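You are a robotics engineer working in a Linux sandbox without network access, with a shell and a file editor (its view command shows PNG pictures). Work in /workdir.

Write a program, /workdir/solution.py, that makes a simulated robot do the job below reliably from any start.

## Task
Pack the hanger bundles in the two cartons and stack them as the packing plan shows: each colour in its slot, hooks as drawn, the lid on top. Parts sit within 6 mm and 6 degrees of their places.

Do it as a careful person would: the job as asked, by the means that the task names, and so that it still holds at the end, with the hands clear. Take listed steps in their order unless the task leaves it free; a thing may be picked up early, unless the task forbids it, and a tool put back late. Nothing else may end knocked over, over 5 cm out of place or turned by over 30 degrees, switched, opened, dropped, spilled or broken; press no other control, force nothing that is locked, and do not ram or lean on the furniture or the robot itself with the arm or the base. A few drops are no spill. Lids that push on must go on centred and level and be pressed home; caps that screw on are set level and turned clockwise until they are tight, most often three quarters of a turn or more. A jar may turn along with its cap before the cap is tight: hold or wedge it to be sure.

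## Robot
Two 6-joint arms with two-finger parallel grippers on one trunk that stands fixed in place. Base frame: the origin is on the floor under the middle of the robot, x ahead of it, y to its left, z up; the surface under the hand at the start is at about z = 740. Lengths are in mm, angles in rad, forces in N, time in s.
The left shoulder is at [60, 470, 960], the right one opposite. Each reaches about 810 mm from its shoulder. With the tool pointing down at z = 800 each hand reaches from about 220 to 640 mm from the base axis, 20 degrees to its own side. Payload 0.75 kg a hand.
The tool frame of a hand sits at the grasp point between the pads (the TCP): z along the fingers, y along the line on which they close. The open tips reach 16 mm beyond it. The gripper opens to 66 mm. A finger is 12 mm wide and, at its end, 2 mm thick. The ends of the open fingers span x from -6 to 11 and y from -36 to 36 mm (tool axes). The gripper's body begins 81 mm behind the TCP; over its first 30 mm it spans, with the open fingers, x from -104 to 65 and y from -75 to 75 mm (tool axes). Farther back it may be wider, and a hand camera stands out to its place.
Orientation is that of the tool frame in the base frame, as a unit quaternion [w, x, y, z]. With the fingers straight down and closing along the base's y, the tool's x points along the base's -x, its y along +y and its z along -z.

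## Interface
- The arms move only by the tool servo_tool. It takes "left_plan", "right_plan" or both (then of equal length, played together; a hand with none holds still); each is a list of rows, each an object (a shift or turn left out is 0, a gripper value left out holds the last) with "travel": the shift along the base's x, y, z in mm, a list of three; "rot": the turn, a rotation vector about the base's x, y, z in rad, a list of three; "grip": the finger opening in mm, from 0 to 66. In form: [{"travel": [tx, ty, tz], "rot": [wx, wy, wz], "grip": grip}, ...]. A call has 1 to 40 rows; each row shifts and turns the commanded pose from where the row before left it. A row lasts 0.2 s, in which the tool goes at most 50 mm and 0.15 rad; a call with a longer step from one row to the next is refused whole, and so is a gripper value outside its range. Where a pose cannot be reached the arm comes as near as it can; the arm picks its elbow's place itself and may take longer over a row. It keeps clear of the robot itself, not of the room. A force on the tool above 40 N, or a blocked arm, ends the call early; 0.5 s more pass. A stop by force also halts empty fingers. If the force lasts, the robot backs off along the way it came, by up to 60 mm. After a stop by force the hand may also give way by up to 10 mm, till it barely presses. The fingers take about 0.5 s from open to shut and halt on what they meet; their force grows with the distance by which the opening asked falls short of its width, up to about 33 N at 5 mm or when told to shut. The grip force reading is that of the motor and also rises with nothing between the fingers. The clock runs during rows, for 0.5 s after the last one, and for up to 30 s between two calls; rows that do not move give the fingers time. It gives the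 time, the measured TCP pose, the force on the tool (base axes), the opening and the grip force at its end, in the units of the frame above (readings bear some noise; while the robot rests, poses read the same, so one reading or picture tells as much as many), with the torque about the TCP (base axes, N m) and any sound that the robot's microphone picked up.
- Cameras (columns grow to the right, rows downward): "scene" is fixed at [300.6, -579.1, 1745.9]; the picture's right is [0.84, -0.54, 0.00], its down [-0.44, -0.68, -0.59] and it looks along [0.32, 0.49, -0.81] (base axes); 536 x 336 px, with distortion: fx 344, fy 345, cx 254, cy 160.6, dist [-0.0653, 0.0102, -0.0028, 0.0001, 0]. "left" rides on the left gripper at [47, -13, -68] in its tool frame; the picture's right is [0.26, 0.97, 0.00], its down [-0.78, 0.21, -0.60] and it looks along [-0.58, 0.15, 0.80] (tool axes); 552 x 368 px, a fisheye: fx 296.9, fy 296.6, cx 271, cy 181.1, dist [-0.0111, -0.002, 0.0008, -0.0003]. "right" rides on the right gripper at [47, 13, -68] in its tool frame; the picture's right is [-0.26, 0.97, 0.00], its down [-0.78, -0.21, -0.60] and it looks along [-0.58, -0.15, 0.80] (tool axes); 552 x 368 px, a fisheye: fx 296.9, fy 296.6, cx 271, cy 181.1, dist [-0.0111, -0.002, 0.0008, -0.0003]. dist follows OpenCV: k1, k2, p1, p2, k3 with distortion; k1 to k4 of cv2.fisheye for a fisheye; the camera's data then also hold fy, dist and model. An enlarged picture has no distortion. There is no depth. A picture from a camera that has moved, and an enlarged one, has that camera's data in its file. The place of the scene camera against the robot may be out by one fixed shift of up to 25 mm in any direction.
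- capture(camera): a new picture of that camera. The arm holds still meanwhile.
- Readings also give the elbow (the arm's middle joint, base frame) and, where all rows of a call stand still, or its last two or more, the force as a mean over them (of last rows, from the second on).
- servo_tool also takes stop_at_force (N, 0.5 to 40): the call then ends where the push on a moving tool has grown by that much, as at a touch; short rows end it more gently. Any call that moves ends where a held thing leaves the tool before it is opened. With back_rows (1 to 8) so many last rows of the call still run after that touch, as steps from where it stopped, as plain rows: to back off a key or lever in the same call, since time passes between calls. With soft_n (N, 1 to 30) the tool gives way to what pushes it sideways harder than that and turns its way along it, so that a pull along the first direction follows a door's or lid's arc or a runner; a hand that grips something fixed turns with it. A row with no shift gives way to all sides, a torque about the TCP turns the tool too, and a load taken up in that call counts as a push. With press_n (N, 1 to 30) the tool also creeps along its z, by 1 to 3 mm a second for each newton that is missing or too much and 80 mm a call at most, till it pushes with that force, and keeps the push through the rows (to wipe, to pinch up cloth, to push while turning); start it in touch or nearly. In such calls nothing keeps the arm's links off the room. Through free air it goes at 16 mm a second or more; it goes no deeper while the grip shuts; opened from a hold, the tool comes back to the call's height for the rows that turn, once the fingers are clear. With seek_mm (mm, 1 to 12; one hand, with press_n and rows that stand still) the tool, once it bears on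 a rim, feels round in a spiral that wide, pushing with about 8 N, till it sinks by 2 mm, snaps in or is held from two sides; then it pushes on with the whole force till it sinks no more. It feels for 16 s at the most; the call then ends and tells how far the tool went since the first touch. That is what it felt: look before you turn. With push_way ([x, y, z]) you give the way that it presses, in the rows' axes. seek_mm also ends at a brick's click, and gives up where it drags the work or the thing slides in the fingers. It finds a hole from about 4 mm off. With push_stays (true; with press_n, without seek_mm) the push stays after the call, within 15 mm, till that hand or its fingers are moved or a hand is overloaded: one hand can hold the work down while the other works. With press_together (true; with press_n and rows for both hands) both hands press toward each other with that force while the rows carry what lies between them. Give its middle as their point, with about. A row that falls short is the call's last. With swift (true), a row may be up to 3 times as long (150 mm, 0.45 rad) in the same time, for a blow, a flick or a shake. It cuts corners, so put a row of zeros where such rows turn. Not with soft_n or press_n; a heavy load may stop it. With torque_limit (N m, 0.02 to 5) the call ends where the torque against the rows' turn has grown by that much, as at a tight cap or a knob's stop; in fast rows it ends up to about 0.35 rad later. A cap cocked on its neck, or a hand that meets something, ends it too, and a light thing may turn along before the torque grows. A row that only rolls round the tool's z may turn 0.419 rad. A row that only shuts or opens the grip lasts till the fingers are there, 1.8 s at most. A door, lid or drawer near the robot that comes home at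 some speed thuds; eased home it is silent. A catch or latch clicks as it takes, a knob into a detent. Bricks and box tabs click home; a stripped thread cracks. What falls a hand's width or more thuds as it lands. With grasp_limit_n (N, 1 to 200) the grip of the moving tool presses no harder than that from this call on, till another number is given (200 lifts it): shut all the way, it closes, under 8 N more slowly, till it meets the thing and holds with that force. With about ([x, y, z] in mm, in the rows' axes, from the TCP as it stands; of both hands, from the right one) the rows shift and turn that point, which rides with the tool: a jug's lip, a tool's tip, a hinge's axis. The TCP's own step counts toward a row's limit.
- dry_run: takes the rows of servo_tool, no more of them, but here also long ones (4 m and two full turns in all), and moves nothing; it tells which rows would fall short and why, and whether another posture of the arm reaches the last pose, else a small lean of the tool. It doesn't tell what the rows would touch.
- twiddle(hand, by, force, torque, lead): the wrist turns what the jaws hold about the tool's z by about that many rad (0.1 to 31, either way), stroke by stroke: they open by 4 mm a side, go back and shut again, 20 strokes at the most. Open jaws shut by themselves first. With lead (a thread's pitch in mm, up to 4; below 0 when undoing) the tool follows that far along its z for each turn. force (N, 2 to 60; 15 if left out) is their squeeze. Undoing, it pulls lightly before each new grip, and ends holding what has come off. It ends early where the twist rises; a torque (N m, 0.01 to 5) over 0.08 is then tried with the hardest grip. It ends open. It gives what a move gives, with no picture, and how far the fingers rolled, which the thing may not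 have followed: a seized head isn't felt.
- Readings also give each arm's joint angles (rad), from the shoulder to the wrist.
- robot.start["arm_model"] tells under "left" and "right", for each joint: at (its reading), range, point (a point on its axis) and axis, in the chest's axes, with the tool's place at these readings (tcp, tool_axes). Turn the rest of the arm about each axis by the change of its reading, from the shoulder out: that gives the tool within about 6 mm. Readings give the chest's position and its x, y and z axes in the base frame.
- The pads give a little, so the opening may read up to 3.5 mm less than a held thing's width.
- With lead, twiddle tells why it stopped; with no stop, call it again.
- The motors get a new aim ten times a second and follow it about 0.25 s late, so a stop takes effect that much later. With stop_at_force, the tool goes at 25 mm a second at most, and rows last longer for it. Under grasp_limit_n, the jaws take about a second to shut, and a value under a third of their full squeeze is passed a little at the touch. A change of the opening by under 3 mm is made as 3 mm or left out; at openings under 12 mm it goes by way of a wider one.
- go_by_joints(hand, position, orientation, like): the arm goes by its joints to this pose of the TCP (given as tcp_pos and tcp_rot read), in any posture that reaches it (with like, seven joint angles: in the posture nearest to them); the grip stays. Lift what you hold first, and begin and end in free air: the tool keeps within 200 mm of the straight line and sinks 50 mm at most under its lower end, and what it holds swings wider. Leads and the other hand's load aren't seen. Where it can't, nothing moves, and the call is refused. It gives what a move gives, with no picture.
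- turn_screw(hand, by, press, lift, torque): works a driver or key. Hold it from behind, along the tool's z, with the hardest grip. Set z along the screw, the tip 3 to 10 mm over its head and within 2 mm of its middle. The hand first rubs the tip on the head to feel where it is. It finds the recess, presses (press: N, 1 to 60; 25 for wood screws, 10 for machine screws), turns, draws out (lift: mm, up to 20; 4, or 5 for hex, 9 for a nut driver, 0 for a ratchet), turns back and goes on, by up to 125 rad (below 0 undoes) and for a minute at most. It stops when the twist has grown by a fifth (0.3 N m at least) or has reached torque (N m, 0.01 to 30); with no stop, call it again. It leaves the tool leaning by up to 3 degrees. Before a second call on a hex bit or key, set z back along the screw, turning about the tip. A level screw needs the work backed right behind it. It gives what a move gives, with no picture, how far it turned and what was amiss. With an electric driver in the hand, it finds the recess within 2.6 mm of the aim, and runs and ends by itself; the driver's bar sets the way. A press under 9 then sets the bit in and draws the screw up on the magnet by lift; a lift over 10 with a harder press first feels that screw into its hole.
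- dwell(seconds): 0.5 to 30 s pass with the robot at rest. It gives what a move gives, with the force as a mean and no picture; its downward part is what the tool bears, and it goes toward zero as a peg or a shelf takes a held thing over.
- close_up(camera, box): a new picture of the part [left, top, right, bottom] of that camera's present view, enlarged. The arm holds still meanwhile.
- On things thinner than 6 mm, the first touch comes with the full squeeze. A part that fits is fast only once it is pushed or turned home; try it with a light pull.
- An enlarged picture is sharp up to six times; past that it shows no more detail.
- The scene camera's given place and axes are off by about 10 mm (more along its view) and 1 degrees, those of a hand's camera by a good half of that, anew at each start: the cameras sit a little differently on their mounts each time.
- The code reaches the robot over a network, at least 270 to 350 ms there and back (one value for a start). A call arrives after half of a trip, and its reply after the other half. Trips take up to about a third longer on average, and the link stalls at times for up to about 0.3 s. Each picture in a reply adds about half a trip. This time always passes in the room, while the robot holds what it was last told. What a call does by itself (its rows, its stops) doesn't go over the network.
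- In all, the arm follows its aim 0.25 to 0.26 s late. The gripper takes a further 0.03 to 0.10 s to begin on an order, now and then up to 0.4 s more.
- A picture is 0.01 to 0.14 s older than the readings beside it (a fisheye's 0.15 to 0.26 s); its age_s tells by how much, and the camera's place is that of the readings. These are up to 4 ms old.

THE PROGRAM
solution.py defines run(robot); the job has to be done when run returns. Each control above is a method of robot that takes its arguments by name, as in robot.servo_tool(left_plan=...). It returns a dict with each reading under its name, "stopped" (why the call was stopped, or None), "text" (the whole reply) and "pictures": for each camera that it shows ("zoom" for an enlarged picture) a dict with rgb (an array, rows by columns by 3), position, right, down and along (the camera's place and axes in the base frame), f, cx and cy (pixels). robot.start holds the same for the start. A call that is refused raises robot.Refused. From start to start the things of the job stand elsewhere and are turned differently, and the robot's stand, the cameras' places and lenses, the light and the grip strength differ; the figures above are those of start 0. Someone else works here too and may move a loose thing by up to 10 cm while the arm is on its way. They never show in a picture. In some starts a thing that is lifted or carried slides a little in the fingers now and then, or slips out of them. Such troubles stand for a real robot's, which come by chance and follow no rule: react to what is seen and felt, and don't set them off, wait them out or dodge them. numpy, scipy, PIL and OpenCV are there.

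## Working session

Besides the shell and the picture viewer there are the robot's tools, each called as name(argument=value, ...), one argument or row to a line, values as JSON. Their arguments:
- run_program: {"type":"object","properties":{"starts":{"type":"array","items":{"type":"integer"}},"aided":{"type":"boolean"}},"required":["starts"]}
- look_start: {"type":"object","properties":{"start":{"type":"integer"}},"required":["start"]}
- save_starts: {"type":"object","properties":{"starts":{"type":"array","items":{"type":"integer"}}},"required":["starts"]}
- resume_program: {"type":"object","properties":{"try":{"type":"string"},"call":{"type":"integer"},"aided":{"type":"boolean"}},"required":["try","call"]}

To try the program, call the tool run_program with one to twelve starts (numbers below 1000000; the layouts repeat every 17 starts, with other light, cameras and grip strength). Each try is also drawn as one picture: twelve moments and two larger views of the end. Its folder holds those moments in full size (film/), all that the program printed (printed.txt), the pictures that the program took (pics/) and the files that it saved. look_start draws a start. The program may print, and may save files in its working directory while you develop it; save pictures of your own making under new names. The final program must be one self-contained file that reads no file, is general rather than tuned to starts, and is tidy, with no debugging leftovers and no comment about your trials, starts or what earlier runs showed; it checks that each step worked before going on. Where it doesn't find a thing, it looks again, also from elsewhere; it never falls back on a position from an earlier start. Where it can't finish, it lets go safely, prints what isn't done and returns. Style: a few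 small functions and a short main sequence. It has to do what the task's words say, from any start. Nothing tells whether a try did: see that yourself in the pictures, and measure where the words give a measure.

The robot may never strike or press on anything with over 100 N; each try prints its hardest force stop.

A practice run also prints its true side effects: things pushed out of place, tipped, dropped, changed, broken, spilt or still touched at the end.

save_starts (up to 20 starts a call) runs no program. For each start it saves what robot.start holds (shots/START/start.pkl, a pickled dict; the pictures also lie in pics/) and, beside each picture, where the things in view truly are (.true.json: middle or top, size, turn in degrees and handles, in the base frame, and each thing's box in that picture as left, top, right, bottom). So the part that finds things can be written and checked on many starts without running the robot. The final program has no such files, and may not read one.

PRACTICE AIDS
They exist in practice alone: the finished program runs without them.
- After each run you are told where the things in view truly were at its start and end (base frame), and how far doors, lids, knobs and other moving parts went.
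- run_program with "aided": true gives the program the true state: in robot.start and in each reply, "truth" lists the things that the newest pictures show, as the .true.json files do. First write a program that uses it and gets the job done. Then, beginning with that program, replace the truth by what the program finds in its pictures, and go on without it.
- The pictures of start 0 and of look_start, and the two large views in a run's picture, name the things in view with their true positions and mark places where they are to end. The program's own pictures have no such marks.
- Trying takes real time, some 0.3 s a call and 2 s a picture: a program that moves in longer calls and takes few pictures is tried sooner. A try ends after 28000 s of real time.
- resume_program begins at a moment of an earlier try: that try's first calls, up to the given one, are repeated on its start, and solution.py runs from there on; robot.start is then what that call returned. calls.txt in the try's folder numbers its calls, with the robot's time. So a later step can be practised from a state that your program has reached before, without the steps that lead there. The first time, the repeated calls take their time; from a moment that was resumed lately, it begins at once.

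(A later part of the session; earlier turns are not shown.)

```bash
cd /workdir && cat src/10_geometry.py src/20_arm.py src/30_shapes.py
```

```text
"""Pack the hanger bundles into two cartons, stack the cartons and put the lid on."""
from collections import Counter, defaultdict
from contextlib import suppress
from itertools import islice

import cv2
import numpy as np
from scipy.sparse.csgraph import dijkstra
from scipy.spatial.transform import Rotation

# ------------------------------------------------------------------ geometry

X, Y, Z, RX, RY, RZ = range(6)
DEG = np.pi / 180
RANDOM = np.random.default_rng(0)


class Trouble(Exception):
    """A step that could not be done."""


def move(axis, value):
    """Shift along or turn about one axis, as 4x4 matrices."""
    value = np.asarray(value, float)
    T = np.zeros(value.shape + (4, 4)) + np.eye(4)
    if axis < RX:
        T[..., axis, 3] = value
    else:
        i, j = (axis + 1) % 3, (axis + 2) % 3
        T[..., i, i] = T[..., j, j] = np.cos(value)
        T[..., j, i], T[..., i, j] = np.sin(value), -np.sin(value)
    return T


def pose(x=0, y=0, z=0, yaw=0):
    return move(X, x) @ move(Y, y) @ move(Z, z) @ move(RZ, yaw)


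def frame(position, axes):
    T = np.eye(4)
    T[:3, :3], T[:3, 3] = Rotation.from_matrix(axes).as_matrix(), position
    return T


def inv(T):
    return np.linalg.inv(T)


def exp(twist):
    """Pose of a shift and a rotation vector."""
    twist = np.asarray(twist, float)
    T = np.zeros(twist.shape[:-1] + (4, 4)) + np.eye(4)
    T[..., :3, :3] = Rotation.from_rotvec(twist[..., 3:]).as_matrix()
    T[..., :3, 3] = twist[..., :3]
    return T


def log(T):
    return np.concatenate([T[..., :3, 3], Rotation.from_matrix(T[..., :3, :3]).as_rotvec()], -1)


def adjoint(T):
    """Carries twists from a frame into its parent."""
    A = np.zeros(T.shape[:-2] + (6, 6))
    A[..., :3, :3] = A[..., 3:, 3:] = T[..., :3, :3]
    A[..., :3, 3:] = np.cross(T[..., :3, 3:], T[..., :3, :3], axis=-2)
    return A


def carried(T, cov):
    """The covariance of a twist, carried from a frame into its parent."""
    return adjoint(T) @ cov @ np.swapaxes(adjoint(T), -1, -2)


def apply(T, points):
    return np.asarray(points) @ np.swapaxes(T[..., :3, :3], -1, -2) + T[..., None, :3, 3]


def norm(v):
    return np.linalg.norm(v, axis=-1)


def wrap(angle):
    return (angle + np.pi) % (2 * np.pi) - np.pi


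def yaw_of(T):
    return np.arctan2(T[..., 1, 0], T[..., 0, 0])


def spread(x, y, z, rx, ry, rz):
    """Covariance of a twist from standard deviations in mm and degrees."""
    return np.diag(np.array([x, y, z, rx * DEG, ry * DEG, rz * DEG]) ** 2)


def between(A, B, step=12):
    """Poses on the straight way from A to B."""
    shift, turn = B[:3, 3] - A[:3, 3], log(inv(A) @ B)[3:]
    share = np.linspace(0, 1, 2 + int(max(norm(shift), 250 * norm(turn)) / step))[:, None]
    T = A @ exp(np.c_[0 * share * shift, share * turn])
    T[:, :3, 3] += share * shift
    return T


def raised(T, height):
    return move(Z, height) @ T


def grid(xs, ys, zs):
    return np.stack(np.meshgrid(xs, ys, zs), -1).reshape(-1, 3)


def box(x, y, z):
    """The matrix that maps the cube from -1 to 1 on the box with these ranges."""
    T = np.diag([*abs(np.diff([x, y, z])[:, 0]) / 2, 1])
    T[:3, 3] = np.mean([x, y, z], 1)
    return T


def half_sizes(boxes):
    return np.linalg.norm(boxes[..., :3, :3], axis=-2)


def grown(boxes, margin):
    return boxes * np.insert(1 + margin / half_sizes(boxes), 3, 1, -1)[..., None, :]


def surface(boxes, step):
    """A grid of points on the faces of boxes."""
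    points = []
    for T in boxes:
        grid = np.stack(np.meshgrid(*[np.linspace(-1, 1, 2 + int(2 * h / step)) for h in half_sizes(T)]), -1)
        points.append(apply(T, grid[abs(grid).max(-1) == 1]))
    return np.vstack(points)


def gaps(points, boxes):
    """How far points lie outside the nearest of the boxes."""
    flat = np.vstack([points.reshape(-1, 3).T, np.ones(points.size // 3)]).astype(np.float32)
    halves = half_sizes(boxes)[..., None].astype(np.float32)
    least = np.full(flat.shape[1], np.inf, np.float32)
    for rows, half in zip(inv(boxes)[:, :3].astype(np.float32) * halves, halves):
        least = np.minimum(least, (abs(rows @ flat) - half).max(0))
    return least.reshape(points.shape[:-1])


# ---------------------------------------------------------------------- arms

LINK_AXES = (X, Y, Z, RX, RY, RZ, RY, X, Z, RY, Z, RZ, RY, RZ, Z)
LINK_DOUBT = np.array([6, 6, 6, *np.full(2, .4 * DEG), *np.full(2, .6 * DEG), .5, .7, .6 * DEG, .7,
                       *np.full(3, 2.5 * DEG), .3])
JOINTS = [5, 6, 9, 11, 12, 13]
LOWEST = np.array([-170, -95, 32, -170, 17, -170]) * DEG
HIGHEST = np.array([170, 66, 160, 170, 120, 170]) * DEG
MASSES = ((1, 6, (40, 0, 204), .79), (2, 9, (0, 0, 105), .32), (3, 9, (0, 0, 252), .41),
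          (4, 12, (0, 0, 47), .115), (5, 14, (-12, 0, -107), .85))  # joint, link, place, kg
SOFTNESS = np.array([0, .2, .09, .5, .4, .5]) * DEG / 1000  # rad per N mm
UPPER_ARM = [box((-35, 75), (-45, 45), (-30, 330))]
FOREARM = [box((-28, 28), (-40, 40), (-30, 320))]
HAND = [box((-30, 30), (-35, 35), (-215, -111)), box((-25, 25), (-75, 75), (-111, -81)),
        box((25, 65), (-25, 25), (-111, -81)), box((38, 58), (-25, 25), (-81, -66)),
        box((-104, -25), (-25, 25), (-135, -83))]
FINGERS = [box((-6, 11), (-22, 22), (-5, 16)), box((-15, 17), (-33, 33), (-30, -5)),
           box((-23, 25), (-44, 44), (-81, -30))]


class Arm:
    """One arm: its calibrated kinematics and moves that make up for sag and friction."""
    jitter = spread(.4, .4, .4, .07, .07, .07)  # of its camera from one move to the next

    def __init__(self, robot, name):
        self.robot, self.name, self.other = robot, name, None
        self.side = 1 if name == 'left' else -1
        self.links = np.array([60, 470 * self.side, 960, 0, 0, 0, 0, 59.55, 300, 0, 300, 0, 0, 0, 199.75])
        self.error = np.zeros(21)  # of the 15 links and of the camera's mount
        self.doubt = np.diag(np.r_[LINK_DOUBT, 6, 5, 6, np.full(3, .4 * DEG)] ** -2.)
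        self.read(robot.start)
        self.aim = self.q - self.sag(self.q)
        self.stated_mount = inv(self.tool()) @ stated_pose(robot.start['pictures'][name])

    def frames(self, q, true=True):
        values = np.zeros(np.shape(q)[:-1] + (15,)) + self.links + self.error[:15] * true
        values[..., JOINTS] += q
        frames = [np.eye(4)]
        for k, axis in enumerate(LINK_AXES):
            frames.append(frames[-1] @ move(axis, values[..., k]))
        return np.stack(frames[1:], -3)

    def tool(self, q=None, true=True):
        return self.frames(self.q if q is None else q, true)[..., -1, :, :]

    def pose(self):
        return self.tool()

    def boxes(self):
        frames = self.frames(self.q)
        return np.vstack([frames[6] @ UPPER_ARM, frames[9] @ FOREARM, frames[14] @ (HAND + FINGERS)])

    def mount(self):
        return self.stated_mount @ exp(self.error[15:])

    def camera(self, q):
        """The camera's pose, and the twists by which each error moves it."""
        frames = self.frames(q)
        camera = frames[..., -1, :, :] @ self.mount()
        twists = np.swapaxes(adjoint(frames), -1, -2)[..., range(15), LINK_AXES, :]
        return camera, np.concatenate([np.swapaxes(twists, -1, -2), adjoint(camera)], -1)

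    def solve(self, T, true=True):
        """Joint angles for tool poses."""
        v = self.links + self.error[:15] * true
        T = inv(pose(*v[:3]) @ move(RX, v[3]) @ move(RY, v[4])) @ T
        wrist = T[..., :3, 3] - v[14] * T[..., :3, 2]
        upper, crank, fore = np.hypot(v[7], v[8]), np.arctan2(v[7], v[8]), v[10]
        bend = np.arccos(np.clip((norm(wrist) ** 2 - upper ** 2 - fore ** 2) / (2 * upper * fore), -1, 1))
        waist = np.arctan2(wrist[..., 1], wrist[..., 0])
        shoulder = (np.arctan2(norm(wrist[..., :2]), wrist[..., 2]) - crank
                    - np.arctan2(fore * np.sin(bend), upper + fore * np.cos(bend)))
        M = move(RY, -shoulder - bend - crank) @ move(RZ, -waist) @ T
        q = np.stack([waist, shoulder, bend + crank, np.arctan2(M[..., 1, 2], M[..., 0, 2]),
                      np.arccos(np.clip(M[..., 2, 2], -1, 1)), np.arctan2(M[..., 2, 1], -M[..., 2, 0])], -1)
        return wrap(q - v[JOINTS])

    def sag(self, q):
        """How far the arm's weight turns each joint."""
        frames, torque = self.frames(q, False), np.zeros(np.shape(q))
        for last, link, place, mass in MASSES:
            centre = apply(frames[..., link, :, :], [place])[..., 0, :]
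            for j, k in enumerate(JOINTS[:last + 1]):
                moment = np.cross(centre - frames[..., k, :3, 3], [0, 0, -9.81 * mass])
                torque[..., j] += (moment * frames[..., k, :3, LINK_AXES[k] - RX]).sum(-1)
        return torque * SOFTNESS

    def read(self, reply):
        turn = Rotation.from_quat(np.roll(reply[self.name + '_tcp_rot'], -1)).as_matrix()
        self.q = self.solve(frame(reply[self.name + '_tcp_pos'], turn), False)
        self.width = reply[self.name + '_width']

    def play(self, rows, **options):
        for i in range(0, len(rows), 40):
            reply = self.robot.servo_tool(**{self.name + '_plan': rows[i:i + 40]}, **options)
            self.read(reply)
            self.other.read(reply)
            if reply['stopped']:
                self.aim = self.q - self.sag(self.q)
                return reply['stopped']

    def follow(self, path, speed=42, grip=None, rest=0):
        """Go through joint waypoints at about that many mm a row."""
        path = self.paced(np.vstack([self.q, path]), speed)
        sag = self.sag(path)
        friction = np.array([.14, .3, .42, .12, .21, .18]) * DEG + np.outer(.58 * abs(sag[:, 1]), np.eye(6)[1])
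        lead, aims = self.aim - path[0] + sag[0], [self.aim]
        for i in range(1, len(path)):
            lead = np.clip(lead + 6 * (path[i] - path[i - 1]), -friction[i], friction[i])
            aims.append(path[i] - sag[i] + lead)
        tools = self.tool(np.array(aims), False)
        rows = []
        for A, B in zip(tools, tools[1:]):
            travel, turn = B[:3, 3] - A[:3, 3], log(B @ inv(A))[3:]
            parts = int(max(norm(travel) / 49.5, norm(turn) / .148)) + 1
            rows += [{'travel': (travel / parts).tolist(), 'rot': (turn / parts).tolist()}] * parts
        if grip is not None:
            rows[0] = dict(rows[0], grip=float(grip))
        stopped = self.play(rows + [{}] * rest)
        if stopped:
            raise Trouble(f'the {self.name} arm was stopped: {stopped}')
        self.aim = aims[-1] + .7 * (self.q - path[-1])

    def paced(self, path, speed):
        """One waypoint a row, slower at the start, at corners, at full stretch and at the end."""
        parts = 2 + int(abs(np.diff(path, axis=0)).max() / .03)
        fine = np.vstack([np.linspace(a, b, parts) for a, b in zip(path, path[1:])])
        tools = self.tool(fine)
        steps = log(inv(tools[:-1]) @ tools[1:])
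        cost = np.maximum(np.maximum(norm(steps[:, :3]), 310 * norm(steps[:, 3:])),
                          220 * abs(np.diff(fine, axis=0)).max(1))
        cost *= np.interp(fine[1:, 2], [.55, 1.1], [2.2, 1])
        ways = np.diff(path, axis=0) / (norm(np.diff(path, axis=0))[:, None] + 1e-9)
        cost[parts - 1::parts] += speed * np.minimum(norm(np.diff(ways, axis=0)), 1)
        way = np.r_[0, np.cumsum(cost + 1e-9)]
        count = int(way[-1] / speed + 1.8) + (way[-1] > 2 * speed)
        pace = np.minimum(np.minimum(np.arange(count), np.arange(count)[::-1]) + .7, 2)
        marks = np.r_[0, np.cumsum(pace)] * way[-1] / pace.sum()
        return np.array([np.interp(marks, way, joint) for joint in fine.T]).T

    def go(self, *tools, speed=25, **options):
        """Go straight from one tool pose to the next."""
        path = self.solve(np.vstack([between(A, B)[1:] for A, B in zip((self.tool(), *tools), tools)]))
        if not within_reach(path, 6 * DEG).all():
            raise Trouble(f'the {self.name} arm cannot reach')
        self.follow(path, speed, **options)

    def settle(self, T, slack, hold=np.eye(4), points=((0, 0, 0),)):
        """Correct until points in a frame on the tool are within that many mm, along its axes, of their places."""
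        for _ in range(5):
            if (abs(apply(inv(T @ hold) @ self.tool() @ hold, points) - points) < slack).all():
                return
            self.go(T)

    def grip(self, width, **options):
        self.play([{'grip': float(width)}], **options)


def within_reach(q, spare=0):
    return ((q > LOWEST - spare) & (q < HIGHEST + spare / 2)).all(-1)


def strain(q):
    """Grows towards the joints' limits."""
    room = np.minimum(q - LOWEST, HIGHEST - q) / (np.array([20, 15, 22, 25, 20, 25]) * DEG)
    return np.where(within_reach(q), 2 * (np.clip(1 - room, 0, 1) ** 2).sum(-1), np.inf)


def stated_pose(picture):
    return frame(picture['position'], np.array([picture['right'], picture['down'], picture['along']]).T)


# -------------------------------------------------------------------- shapes

TABLE, TURNS = 740, (0, np.pi)
ORANGE, WARM, LIGHT, BLUE, PINK, YELLOW, GOLD, WHITE, OWN = range(9)  # picture channels
COLOURS = {'blue': BLUE, 'pink': PINK, 'gold': GOLD, 'white': WHITE}
TINTS = {'blue': (.43, .06, -.2), 'pink': (-.24, .33, -.05), 'gold': (-.41, -.16, .34), 'white': (-.07, -.05, .06),
         'yellow': (-.68, -.31, .65), 'green': (.06, -.72, .32)}  # in the channels BLUE, PINK and YELLOW
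CARTON_HIGH, NESTED, LID_SEAT = 152, 144, 130  # heights over a carton's foot
FLOOR, TOOTH_TIPS, SLOT_PITCH = 13, 66, 24.4
RACK_FLOOR, RACK_TIPS, RACK_PITCH = 4, 52, 29
RACK_SLOTS = pose(0, np.arange(-3, 4) * RACK_PITCH, RACK_FLOOR)
CARD_LEAN = move(RX, -30 * DEG)
FINGER = np.array([  # z, least x, most x, inner y, outer y of a shut finger
    (16, -1.5, 8.35, 0, 2), (-20, -14.4, 15.7, 3.6, 17.6), (-34, -21, 23, 3.6, 24),
    (-50, -23, 25, 3.6, 29), (-81, -22, 22, 3.6, 29)])


def edge(a, b, inward, channel, bloom=.35, step=6, trim=3, radius=0):
    """Points on a straight edge: place, direction, the side that is higher in a channel, bloom in px, radius."""
    a, b = np.array(a, float), np.array(b, float)
    along = (b - a) / norm(b - a)
    points = np.linspace(a + trim * along, b - trim * along, max(2, int(norm(b - a) / step)))
    return np.c_[points, np.tile([*along, *inward, channel, bloom, radius], (len(points), 1))]


def outline(half, wide, z, inward, channel, *style):
    """The four edges of a level rectangle; inward gives (towards the middle, up)."""
    edges = []
    for s in (-1, 1):
        edges.append(edge((-half, s * wide, z), (half, s * wide, z), (0, -s * inward[0], inward[1]), channel, *style))
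        edges.append(edge((s * half, -wide, z), (s * half, wide, z), (-s * inward[0], 0, inward[1]), channel, *style))
    return edges


def pointing(x, y, z, heading, tilt=0, roll=0):
    """A tool pose that points down, tilted towards a heading; angles in degrees."""
    return pose(x, y, z, heading * DEG) @ move(RY, -tilt * DEG) @ move(RX, roll * DEG) @ np.diag([-1, 1, -1, 1])


def pinch(x, y, z, heading, tilt, depth, roll=0):
    """The tool pose at which the fingertips are that deep beyond a point."""
    return pointing(x, y, z, heading, tilt, roll) @ pose(-3.4, 0, depth - 16)


class Shape:
    """Edges to look for in pictures, boxes that hide them, and a hull to keep clear of."""

    def __init__(self, edges, boxes=(), hull=(), colours=-1, trust=.62):
        self.trust = trust  # the share of the edges that a view must show
        self.edges, self.boxes, self.hull = np.vstack(edges), np.reshape(boxes, (-1, 4, 4)), np.reshape(hull, (-1, 4, 4))
        self.colours = np.broadcast_to(colours, len(self.boxes))

    def placed(self, T, colour=LIGHT):
        """The shape in a parent frame, with its own colour known."""
        edges = self.edges.copy()
        edges[:, :9] = (edges[:, :9].reshape(-1, 3) @ T[:3, :3].T).reshape(-1, 9)
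        edges[:, :3] += T[:3, 3]
        edges[edges[:, 9] == OWN, 9] = colour
        return Shape([edges], T @ self.boxes, T @ self.hull, np.where(self.colours == OWN, colour, self.colours))

    def held_by(self, grasps, thick, openings, back, feet, give):
        """Add (tool pose, effort) pairs, the width when held, the openings on the way in, at the end of it and
        to let go, the run-up, the points that must go in first, and how it gives in the grip (tool axes)."""
        self.grasps, self.effort = (np.array(column) for column in zip(*grasps))
        self.squared, self.thick, self.back, self.give = self.grasps, thick, move(Z, -back), give
        self.wide, self.snug, self.loose = openings
        self.points, self.feet = surface(self.hull, 26), grid(*[(-half, half) for half in feet], 0)
        return self


def joined(shapes):
    return Shape([s.edges for s in shapes], np.vstack([s.boxes for s in shapes]), (), np.hstack([s.colours for s in shapes]))


def carton_shape():
    a, b, h, wall = 137.5, 90.65, CARTON_HIGH, 2.8
    edges = outline(a, b, h, (1, 0), ORANGE, .9) + outline(a - wall, b - wall, h, (-1, 0), ORANGE, .8)
    edges += outline(a, b, 7.5, (0, 1), WARM)
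    edges += [edge((s * a, t * b, 7.5), (s * a, t * b, h), (-s, -t, 0), WARM, step=10) for s in (-1, 1) for t in (-1, 1)]
    boxes = [box((-a, a), (s * b, s * (b - wall)), (7.5, h)) for s in (-1, 1)]
    boxes += [box((s * a, s * (a - wall)), (-b, b), (7.5, h)) for s in (-1, 1)]
    grasps = [(pose(yaw=side * np.pi / 2) @ pinch(along, out - 1, h, heading, tilt, 32), (tilt / 35) ** 2 + abs(along) / 35)
              for side, (half, out) in enumerate([(a, b), (b, a)] * 2) for along in (0, half - 48, 48 - half)
              for heading in (0, 180) for tilt in (0, 18, 32, 45, 55)]
    shape = Shape(edges, boxes + [box((-a, a), (-b, b), (7.5, FLOOR))], box((-139, 139), (-92, 92), (0, h)), WARM)
    return shape.held_by(grasps, 4.3, (30, 30, 26), 65, (a, b), spread(2, .8, 2.5, 2, 2.5, .8))


def lid_shape():
    a, b, h = 145, 98, 25.3
    boxes = [box((-a, a), (-b, b), (0, h)), box((-50, 50), (-7, 7), (h, 50))]
    rolls = (0, 10, -10, 18, -18, 25, -25)
    grasps = [(pinch(0, 0, 50, heading, tilt, 16, roll), (tilt / 40) ** 2 + (roll / 12) ** 2)
              for heading in (0, 180) for tilt in (0, 20, 35, 47) for roll in rolls]
    edges = outline(a, b, h, (1, 0), ORANGE, .1, 4)
    shadow = box((-a, a), (-b, b), (-30, 0))
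    shape = Shape(edges, boxes + [shadow], boxes).held_by(grasps, 14, (36, 36, 33), 50, (a, b), spread(2, 1, 2.5, 7, 2.5, 1))
    shape.squared = shape.grasps[::len(rolls)].repeat(len(rolls), 0)  # the handle may square up with the pads
    return shape


def bundle_shape():
    half = [(0, 74), (12.7, 65.4), (120.5, 23.3), (126, 15.8), (124.5, 8), (117, 4.2)]
    loop = half + [(-x, z) for x, z in half[::-1]] + [(0, 84.5)]
    hook = [(18.7 * np.cos(a), 106.2 + 18.7 * np.sin(a)) for a in np.linspace(195, -15, 8) * DEG]
    edges, boxes = [], []
    for line in (loop, hook):
        for (x0, z0), (x1, z1) in zip(line, line[1:]):
            T, length = pose(x0, 0, z0) @ move(RY, np.arctan2(z0 - z1, x1 - x0)), np.hypot(x1 - x0, z1 - z0)
            wires = [edge((0, 5.7 * s + .6 * t, t), (length, 5.7 * s + .6 * t, t), (0, -s, -t), OWN, 0, 6, 2, 2.2)
                     for s in (-1, 1) for t in (-1, 1)]
            edges.append(Shape(wires).placed(T, OWN).edges)
            boxes.append(T @ box((-.5, length + .5), (-7.9, 7.9), (-3.2, 3.2)))
    for x, z, radius, way in ((0, 106.2, 22, 1), (0, 106.2, 22, -1), (116.8, 14.7, 12.5, -1), (-116.8, 14.7, 12.5, 1)):
        edges.append(edge((x, -8, z), (x, 8, z), (way, 0, 0), OWN, 0, 3, 1.2, radius))
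    hull = [box((-130, 130), (-8.5, 8.5), (0, 66)), box((-26, 26), (-8.5, 8.5), (66, 127))]
    grasps = [(pinch(0, 0, 105, heading, tilt, 2), (tilt / 35) ** 2 + (tilt / 48) ** 8)
              for heading in (0, 180) for tilt in (0, 10, 20, 28, 35, 41, 46, 51)]
    shape = Shape(edges, boxes, hull, OWN, .35)
    return shape.held_by(grasps, 14.5, (27, 20, 22), 60, (78, 0), spread(2.5, .4, 3.5, 3, 5, .8))


def rack_shape():
    teeth = [box((x - 6, x + 6), (y - 2, y + 2), (0, RACK_TIPS)) for x in (-78, 78) for y in (np.arange(8) - 3.5) * RACK_PITCH]
    return Shape([np.zeros((0, 12))], teeth, box((-92, 92), (-112, 112), (0, RACK_TIPS)), trust=.33)


def card_shape():
    def rectangle(left, right, low, high, s):
        return [edge((x, 0, low), (x, 0, high), (t * s, 0, 0), WHITE, 0, 9) for x, t in ((left, 1), (right, -1))] + [
            edge((left, 0, z), (right, 0, z), (0, 0, t * s), WHITE, 0, 9) for z, t in ((low, 1), (high, -1))]

    edges = rectangle(-211, 211, 0, 303, 1) + rectangle(-202, -62.5, 10, 249, -1) + rectangle(-53.5, 86, 10, 249, -1)
    edges += rectangle(103, 196, 32, 98, -1) + rectangle(103, 196, 110, 176, -1)
    sheet = Shape(edges, box((-211, 211), (0, 2), (0, 303)), box((-215, 215), (-2, 110), (0, 305)))
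    return sheet.placed(CARD_LEAN)


def fingers_shape(width):
    edges = []
    for s in (-1, 1):
        (z0, lo0, hi0, in0, out0), (z1, lo1, hi1, in1, out1) = FINGER[:2] + np.array([0, 0, 0, 1, 1]) * width / 2
        edges.append(edge((hi0, s * out0, z0), (hi1, s * out1, z1), (1, s, 0), LIGHT, 0, 2))
        edges.append(edge((lo0, s * in0, z0), (lo1, s * in1, z1), (-1, -s, 0), LIGHT, 0, 2))
        edges.append(edge((lo0, s * in0, z0), (hi0, s * in0, z0), (0, -s, 1), LIGHT, 0, 1, 1.5))
    return Shape(edges)


def finger_corners(width, s):
    return np.array([[(x, s * (y + width / 2), z) for x in (lo, hi) for y in (inner, outer)]
                     for z, lo, hi, inner, outer in FINGER])


CARTON, LID, BUNDLE, RACK, CARD = carton_shape(), lid_shape(), bundle_shape(), rack_shape(), card_shape()
```

```bash
cd /workdir && cat src/40_vision.py src/50_survey.py src/55_finding.py; cat t74.py; cat t80.py
```

```text
# -------------------------------------------------------------------- vision

class View:
    """One picture, with the eye that took it."""

    def __init__(self, picture, eye):
        self.picture, self.eye, self.q = picture, eye, eye.q
        self.rgb = cv2.GaussianBlur(picture['rgb'].astype(np.float32), (0, 0), .7)
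        self.rgb /= np.percentile(self.rgb[..., 0], 90)
        r, g, b = np.moveaxis(self.rgb, 2, 0)
        self.channels = np.dstack([r - .6 * b, (r - b) / (r + b + .1), self.rgb.max(2), (b - r) / (r + b + .1),
                                   (r + b - 2 * g) / (r + g + .1), (g - b) / (g + b + .1), 2 * g - r - b, self.rgb.min(2)])
        self.covered = np.zeros(r.shape, np.uint8)
        self.covered[:3] = self.covered[-3:] = self.covered[:, :3] = self.covered[:, -3:] = 1

    def cover_fingers(self):
        for s in (-1, 1):
            corners = apply(inv(self.eye.mount()), finger_corners(self.eye.width, s))
            for a, b in zip(corners, corners[1:]):
                pixels = self.project(np.linspace(a, b, 4).reshape(-1, 3))
                cv2.fillConvexPoly(self.covered, cv2.convexHull(pixels.round().astype(np.int32)), 1)
        self.covered = cv2.dilate(self.covered, np.ones((5, 5)))

    def pose(self):
        return self.eye.camera(self.q)[0]

    def project(self, points):
        """Pixels of points in the camera's frame."""
        c, k = self.picture, self.picture.get('dist')
        x, y, z = np.moveaxis(points, -1, 0)
        if c.get('model') == 'fisheye':
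            r = np.hypot(x, y) + 1e-9
            t = np.arctan2(r, z)
            scale = t * np.polyval([*k[::-1], 1], np.minimum(t * t, 3)) / r
            x, y = x * scale, y * scale
        else:
            x, y = np.clip([x, y] / np.maximum(z, 1), -1.5, 1.5)
            if k is not None:
                rr = x * x + y * y
                scale = 1 + rr * (k[0] + rr * (k[1] + rr * k[4]))
                x, y = (x * scale + 2 * k[2] * x * y + k[3] * (rr + 2 * x * x),
                        y * scale + 2 * k[3] * x * y + k[2] * (rr + 2 * y * y))
        return np.stack([c['f'] * x + c['cx'], c.get('fy', c['f']) * y + c['cy']], -1)

    def at(self, image, pixels):
        """Nearest values of an image."""
        u = np.clip(pixels + .5, 0, np.array(self.covered.shape[::-1]) - 1).astype(int)
        return image[u[..., 1], u[..., 0]]

    def covers(self, points):
        """Which points of the camera's frame are outside the picture or behind the fingers."""
        return (points[:, 2] < 10) | (self.at(self.covered, self.project(points)) > 0)

    def tints(self, points):
        """The names of the colours at those points of the camera's frame that the picture shows."""
        values = self.at(self.channels, self.project(points[~self.covers(points)]))[:, None, BLUE:GOLD]
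        return np.array(list(TINTS))[norm(values - list(TINTS.values())).argmin(1)]


def hits(points, boxes):
    """How far before each point of the camera's frame its line of sight enters each box; nan if it doesn't."""
    back, inner = inv(boxes).astype(np.float32), (1 - .3 / half_sizes(boxes))[..., None].astype(np.float32)
    rays = back[:, :3, :3] @ points.T.astype(np.float32) + 1e-12
    near, far = ((s * inner - back[:, :3, 3:]) / rays for s in (-1, 1))
    enter, leave = np.minimum(near, far).max(1), np.maximum(near, far).min(1)
    return np.where((enter < leave) & (leave > 0), (1 - enter) * norm(points), np.nan)


def trace(view, edges, T):
    """Pixels of edge points, their normals, and how far a twist of T moves them along these."""
    points = apply(T, edges[:, :3])
    pixels = view.project(points)
    slope = (view.project(points[:, None] + .01 * T[:3, :3].T) - pixels[:, None]) / .01
    normals = np.einsum('ni,nij->nj', edges[:, 3:6], slope) @ [[0, 1], [-1, 0]]
    normals /= norm(normals)[:, None] + 1e-9
    push = np.einsum('nij,nj->ni', slope, normals)
    side = np.where((push * edges[:, 6:9]).sum(1) < 0, -1, 1)[:, None]
    normals, push = normals * side, push * side
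    return pixels - normals * edges[:, 10:11], normals, np.c_[push, np.cross(edges[:, :3], push)]


def nearest_steps(view, edges, pixels, normals, reach):
    """How far along each normal the picture steps up; nan where it doesn't."""
    s = np.arange(-reach - 1, reach + 1.1, .5)
    line = (pixels[:, None] + s[:, None] * normals[:, None]).astype(np.float32)
    each = np.arange(len(edges))
    values = cv2.remap(view.channels, line, None, cv2.INTER_LINEAR)[each, :, edges[:, 9].astype(int)]
    rise = values[:, 2:] - values[:, :-2]
    a, b, c = rise[:, :-2], rise[:, 1:-1], rise[:, 2:]
    worth = ((b >= a) & (b > c) & (b > .02)) * np.minimum(b, .12) * np.exp(-(s[2:-2] / reach) ** 2)
    best = each, worth.argmax(1)
    found = s[2:-2][best[1]] + .25 * (a - c)[best] / ((a - 2 * b + c)[best] - 1e-9)
    return np.where(worth[best] > 0, found, np.nan)


class Fit:
    """A shape laid on the edges of a view: its pose in the camera's frame and how well it is known."""

    def __init__(self, view, shape, guess, cov, screens=()):
        self.view, self.shape, self.guess, self.screens = view, shape, guess, np.reshape(screens, (-1, 4, 4))
        self.pose, self.prior, self.count, self.share = guess, np.linalg.inv(cov), 0, 0
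        self.look()
        if len(self.edges) < 16:
            return
        moves = trace(view, self.edges, guess)[2]
        doubt = np.sqrt(np.percentile(np.einsum('ni,ij,nj->n', moves, cov, moves), 75))
        starts = self.likely_twists(cov, doubt) if doubt > 2.5 else [np.zeros(6)]
        tries = [self.refine(twist, (7, 5, 3)) for twist in starts]
        twist = max(tries, key=lambda t: t[1].sum() - t[0] @ self.prior @ t[0] / 2)[0]
        self.pose = guess @ exp(twist)
        self.look()
        if len(self.edges) >= 16:
            twist, met, self.weight, self.pull = self.refine(twist, (3, 2, 2))
            ways = [met[abs(self.edges[:, 3:6]).argmax(1) == axis] for axis in (X, Y)]
            self.pose, self.count = guess @ exp(twist), met.sum()
            self.share = min([met.mean()] + [way.mean() + .15 for way in ways if len(way) >= 12])

    def look(self):
        """Keep the edge points that can be seen."""
        edges = self.shape.edges.copy()
        sides = np.cross(edges[:, :3] - inv(self.pose)[:3, 3], edges[:, 3:6])
        sides *= (np.sign((sides * edges[:, 6:9]).sum(1)) / norm(sides))[:, None]
        edges[:, :3] -= sides * edges[:, 11:]
        self.edges = edges[self.shows(edges[:, :3] - 1.3 * sides * (edges[:, 11:] > 0), edges[:, 9])]

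    def shows(self, points, colours):
        """Which points are in plain view, with nothing of that colour behind them."""
        points = apply(self.pose, points)
        seen = ~self.view.covers(points)
        before = hits(points[seen], np.vstack([self.pose @ self.shape.boxes, self.screens]))
        alike = np.r_[self.shape.colours, [WARM] * len(self.screens)][:, None] == colours[seen]
        seen[seen] = ~((before > 2) | alike & (before < np.inf)).any(0)
        return seen

    def likely_twists(self, cov, doubt):
        view, edges = self.view, self.edges[::1 + len(self.edges) // 90]
        normals, each = trace(view, edges, self.guess)[1], np.arange(len(edges))
        soft = cv2.GaussianBlur(view.channels, (0, 0), np.clip(doubt / 8, 1, 2.5))
        rises = np.stack([cv2.Sobel(soft, -1, 1, 0), cv2.Sobel(soft, -1, 0, 1)], -1) / 8
        twists, kept = np.zeros((1, 6)), []
        for scale, count in ((1.3, 1500), (.3, 800), (.12, 500)):
            twists = twists[np.arange(count) % len(twists)] + RANDOM.multivariate_normal(np.zeros(6), cov * scale ** 2, count)
            pixels = view.project(apply(self.guess @ exp(twists), edges[:, :3]))
            rise = (view.at(rises, pixels)[:, each, edges[:, 9].astype(int)] * normals).sum(-1)
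            order = np.argsort(-np.clip(rise, -.01, .025).sum(1))[:40]
            twists, pixels = twists[order], pixels[order]
        for i in range(len(twists)):
            if all(abs(((pixels[i] - pixels[j]) * normals).sum(1)).mean() > 2.5 for j in kept):
                kept.append(i)
        return twists[kept[:4]]

    def refine(self, twist, reaches):
        for reach in reaches:
            pixels, normals, moves = trace(self.view, self.edges, self.guess @ exp(twist))
            gaps = np.nan_to_num(nearest_steps(self.view, self.edges, pixels, normals, reach), nan=99)
            for _ in range(3):
                weights = (1 + (gaps / (.35 * reach)) ** 2) ** -2 / (.6 * reach) ** 2
                weight = moves.T @ (moves * weights[:, None])
                change = np.linalg.solve(weight + self.prior, moves.T @ (weights * gaps) - self.prior @ twist)
                twist, gaps = twist + change, gaps - moves @ change
        return twist, abs(gaps) < .9, weight, self.prior @ twist


# ------------------------------------------------- calibration and placement

class SceneCamera:
    name, q, jitter = 'scene', np.zeros(6), spread(.4, .4, 2.5, .01, .01, .03)

    def __init__(self, picture):
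        self.stated, self.error = stated_pose(picture), np.zeros(6)
        self.doubt = np.linalg.inv(spread(18, 18, 22, 1.2, 1.2, 1.2))

    def camera(self, q):
        T = np.broadcast_to(self.stated @ exp(self.error), np.shape(q)[:-1] + (4, 4))
        return T, adjoint(T)


class Place:
    """Where a thing stands between two disturbances."""

    def __init__(self, T, cov):
        self.first, self.doubt, self.error = T, np.linalg.inv(cov), np.zeros(6)

    def pose(self):
        return self.first @ exp(self.error)

    def again(self, cov):
        """A new place about here, as high and as level as this one was first taken to be."""
        return Place(self.first @ exp(self.error * [1, 1, 0, 0, 0, 1]), cov)


class Survey:
    """Finds the errors of arms and cameras and the places of things from all sightings together."""

    def __init__(self, eyes):
        self.sightings = {eye: [] for eye in eyes}
        self.solve()

    def expect(self, view, place):
        """Pose of a place in a view's frame, and its covariance."""
        camera, twists = view.eye.camera(view.q)
        T = place.pose()
        moves, span = -adjoint(inv(T)) @ twists, self.spans[view.eye]
        if place in self.spans:
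            moves, span = np.c_[moves, np.eye(6)], np.r_[span, self.spans[place]]
        cov = moves @ self.cov[np.ix_(span, span)] @ moves.T
        cov += carried(inv(T) @ camera, view.eye.jitter) + (0 if place in self.spans else inv(place.doubt))
        return inv(camera) @ T, cov

    def add(self, fit, place):
        """Note a sighting of a place, or (with None) of the eye's own fingers."""
        jitter = carried(inv(fit.pose), fit.view.eye.jitter) * (.2 if place is None else 1)
        scale = min(1, 150 / fit.count)
        blur = scale * inv(np.eye(6) + scale * fit.weight @ jitter)
        self.sightings[fit.view.eye].append((fit.view.q, place, inv(fit.pose), blur @ fit.weight, blur @ fit.pull))
        self.solve()

    def vagueness(self, place, points):
        """The largest standard deviation of points at a place, given the calibration."""
        span = self.spans.get(place)
        covs = carried(pose(*-points.T), inv(place.doubt if span is None else self.weight[np.ix_(span, span)]))
        return np.linalg.eigvalsh(covs[:, :3, :3]).max() ** .5

    def forget(self, place):
        for sightings in self.sightings.values():
            sightings[:] = [sighting for sighting in sightings if sighting[1] is not place]

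    def solve(self):
        places = (sighting[1] for sightings in self.sightings.values() for sighting in sightings if sighting[1])
        unknowns = list(dict.fromkeys([*self.sightings, *places]))
        ends = np.cumsum([len(unknown.error) for unknown in unknowns])
        self.spans = {unknown: np.arange(end - len(unknown.error), end) for unknown, end in zip(unknowns, ends)}
        for _ in range(2):
            H, g = np.zeros((ends[-1], ends[-1])), np.zeros(ends[-1])
            for unknown, span in self.spans.items():
                H[np.ix_(span, span)], g[span] = unknown.doubt, unknown.doubt @ unknown.error
            for eye in self.sightings:
                if self.sightings[eye]:
                    self.gather(eye, H, g)
            self.weight, self.cov = H, inv(H)
            for unknown, span in self.spans.items():
                unknown.error = unknown.error - self.cov[span] @ g

    def gather(self, eye, H, g):
        q, places, back, weights, pulls = zip(*self.sightings[eye])
        cameras, twists = eye.camera(np.array(q))
        T = np.array([place.pose() if place else camera @ inv(eye.mount()) for place, camera in zip(places, cameras)])
        misses, slopes = log(np.array(back) @ inv(cameras) @ T), -adjoint(inv(T)) @ twists
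        for place, miss, moves, weight, pull in zip(places, misses, slopes, weights, pulls):
            if place:
                moves, span = np.c_[moves, np.eye(6)], np.r_[self.spans[eye], self.spans[place]]
            else:
                moves, span = moves[:, 15:], self.spans[eye][15:]
            trust = 1 / (1 + miss @ weight @ miss / 30)
            H[np.ix_(span, span)] += trust * moves.T @ weight @ moves
            g[span] += trust * moves.T @ (weight @ miss - pull)


def sight_fingers(survey, view):
    """Find where the camera sits on its hand."""
    arm, span = view.eye, survey.spans[view.eye][15:]
    cov = carried(arm.mount(), survey.cov[np.ix_(span, span)] + .2 * arm.jitter)
    fit = Fit(view, fingers_shape(arm.width), inv(arm.mount()), cov)
    if fit.share > .6:
        survey.add(fit, None)


# ------------------------------------------------------------------- finding

CELL, BORDER = 5, 56
GROUND = np.moveaxis(np.mgrid[-30:1330:CELL, -930:930:CELL], 0, -1)
YAWS = np.arange(36) * np.pi / 36
CREST = np.array([(s * x, 0, z) for s in (-1, 1) for x, z in [(8, 125), (17, 118), *((x, 73.5 - .39 * x) for x in range(30, 125, 13))]])


class Search:
    """Tries shapes at every yaw and place on the table in one view."""

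    def __init__(self, view):
        self.view, self.layers = view, {}
        self.picture = cv2.GaussianBlur(view.channels, (0, 0), .8)
        self.picture[view.covered > 0] = np.nan

    def shifted(self, cell, channel):
        """What the view shows at that many cells from each place."""
        x, y, level = cell
        if level not in self.layers:
            points = np.dstack([GROUND, np.full(GROUND.shape[:2], TABLE + level * CELL)])
            pixels = self.view.project(apply(inv(self.view.pose()), points))
            self.layers[level] = np.moveaxis(self.view.at(self.picture, pixels), 2, 0).copy()
        return self.layers[level][channel, BORDER + x:x - BORDER, BORDER + y:y - BORDER]

    def scores(self, pairs, channels, full, yaws=YAWS):
        """How much higher the view is at the first point of each pair than at the second."""
        cells = np.round(apply(pose(yaw=yaws)[:, None], pairs) / CELL).astype(int)
        return np.array([sum(np.nan_to_num(np.clip(self.shifted(a, c) - self.shifted(b, c), -full, full), copy=False)
                             for (a, b), c in zip(turned, channels)) for turned in cells]) / (full * len(pairs))

    def places(self, shape, height):
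        """The likeliest poses of a carton, the lid or the card that high over the table."""
        edges, yaws = shape.placed(pose(z=height)).edges[::len(shape.edges) // 80], YAWS - np.pi * (shape is CARD)
        ways = edges[:, 6:9] / norm(edges[:, 6:9])[:, None]
        pairs = edges[:, None, :3] + [[4], [-7]] * ways[:, None]
        return (raised(T, height) for T in peaks(self.scores(pairs, edges[:, 9].astype(int), .15, yaws), yaws, .15))

    def racks(self):
        """The likeliest poses of a row of seven bundles."""
        pairs = [(p, p + (0, aside, 0)) for p in CREST for aside in (-20, 20)]
        pairs += [((s * 118, 0, 24), (s * x, 0, 11)) for s in (-1, 1) for x in (140, 145, 150, 155)]
        pairs = np.add(pairs, (0, 0, RACK_FLOOR))
        single = np.max([self.scores(pairs, [c] * len(pairs), .25) for c in COLOURS.values()], 0)
        slots = np.round(apply(pose(yaw=YAWS), RACK_SLOTS[:, :3, 3])[..., :2] / CELL).astype(int)
        rows = [sum(np.roll(layer, -cell, (0, 1)) for cell in cells) / 7 for layer, cells in zip(single, slots)]
        return peaks(np.array(rows), YAWS, .4)


def peaks(scores, yaws, least):
    """The best poses that lie well apart."""
    for _ in range(8):
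        k, i, j = np.unravel_index(scores.argmax(), scores.shape)
        if scores[k, i, j] < least:
            return
        yield pose(*GROUND[BORDER + i, BORDER + j], TABLE, yaws[k])
        scores[np.arange(k - 3, k + 4) % len(yaws), max(i - 4, 0):i + 5, max(j - 4, 0):j + 5] = -1
from t73 import *
R=pickle.load(open('/tmp/corr.pkl','rb')); rows=[]
for (a,b),(old,(h,c),n) in zip(P,R):
    d=b['t']-a['t']; 
    if np.isnan(c).all() or np.isnan(h).all(): continue
    i,j=np.unravel_index(c.argmax(),c.shape)
    rows.append([d[0],d[1],d[2],d[4]-d[5],b['width']-a['width'],*old,PIT[i],SH[j],c.max(),c[6:9].max(),c[7].max(),h[7].max(),h[7,5:8].max(),n,b['z']-a['z'],list(COLOURS).index(a['col']),int(a['d'][-2:]),b['n']])
A=np.array(rows); real=(abs(A[:,0])>3.4)|(abs(A[:,2])>3.4)|(abs(A[:,3])>3.4); old=(abs(A[:,4])>=.5)|(A[:,5]<=.5)|(A[:,6]<=.5)
print(len(A),len(P),'real',real.sum(),'old hits',(old&real).sum(),'false',(old&~real).sum())
if __name__=='__main__':
  print('dx dy dz dtilt dw | hook body | pitch shift cmax c2 c0 h0 h1 n dZ col run call')
  for r,o in zip(A[real],old[real]): print('*' if o else ' ',' '.join(f'{x:5.1f}' for x in r[:5]),'|',' '.join(f'{x:5.2f}' for x in r[5:7]),'|',' '.join(f'{x:5.2f}' for x in r[7:14]),r[14:].astype(int))
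from t74 import *
C=[(h,c) for old,(h,c),n in R if not(np.isnan(c).all() or np.isnan(h).all())]; H,Bd=(np.array(x) for x in zip(*C))
b=(A[:,15]<-17)&(A[:,15]>-30); lat=abs(A[:,1])>1.8
def rule(k,pm,dw,hc=.5,joint=0,kh=None):
    sl=slice(6-k,7+k); c=(Bd+joint*H)[:,:,sl].max(2); p=PIT[c.argmax(1)]; kh=k if kh is None else kh
    return (abs(p)>pm)|(Bd[:,:,sl].max((1,2))<.5)|(H[:,7,6-kh:7+kh].max(1)<hc)|(abs(A[:,4])>dw)
def rep(n,r): print(f'{n:28s} bottom {(r&real&b).sum()}/{(real&b).sum()} false {(r&~real&b).sum()}/{(~real&b).sum()} | other {(r&real&~b).sum()}/{(real&~b).sum()} lateral {(r&~real&~b&lat).sum()}/{(~real&~b&lat).sum()} false {(r&~real&~b&~lat).sum()}/{(~real&~b&~lat).sum()}')
rep('old',old); rep('old dw.25',old|(abs(A[:,4])>.25))
for k in(2,3,6):
    for pm in(3,5):
        for j in (0,.5): rep(f'k{k} p{pm} j{j}',rule(k,pm,.25,joint=j))
rep('k6 p3 kh1',rule(6,3,.25,kh=1)); rep('k3 p3 kh1',rule(3,3,.25,kh=1))
```

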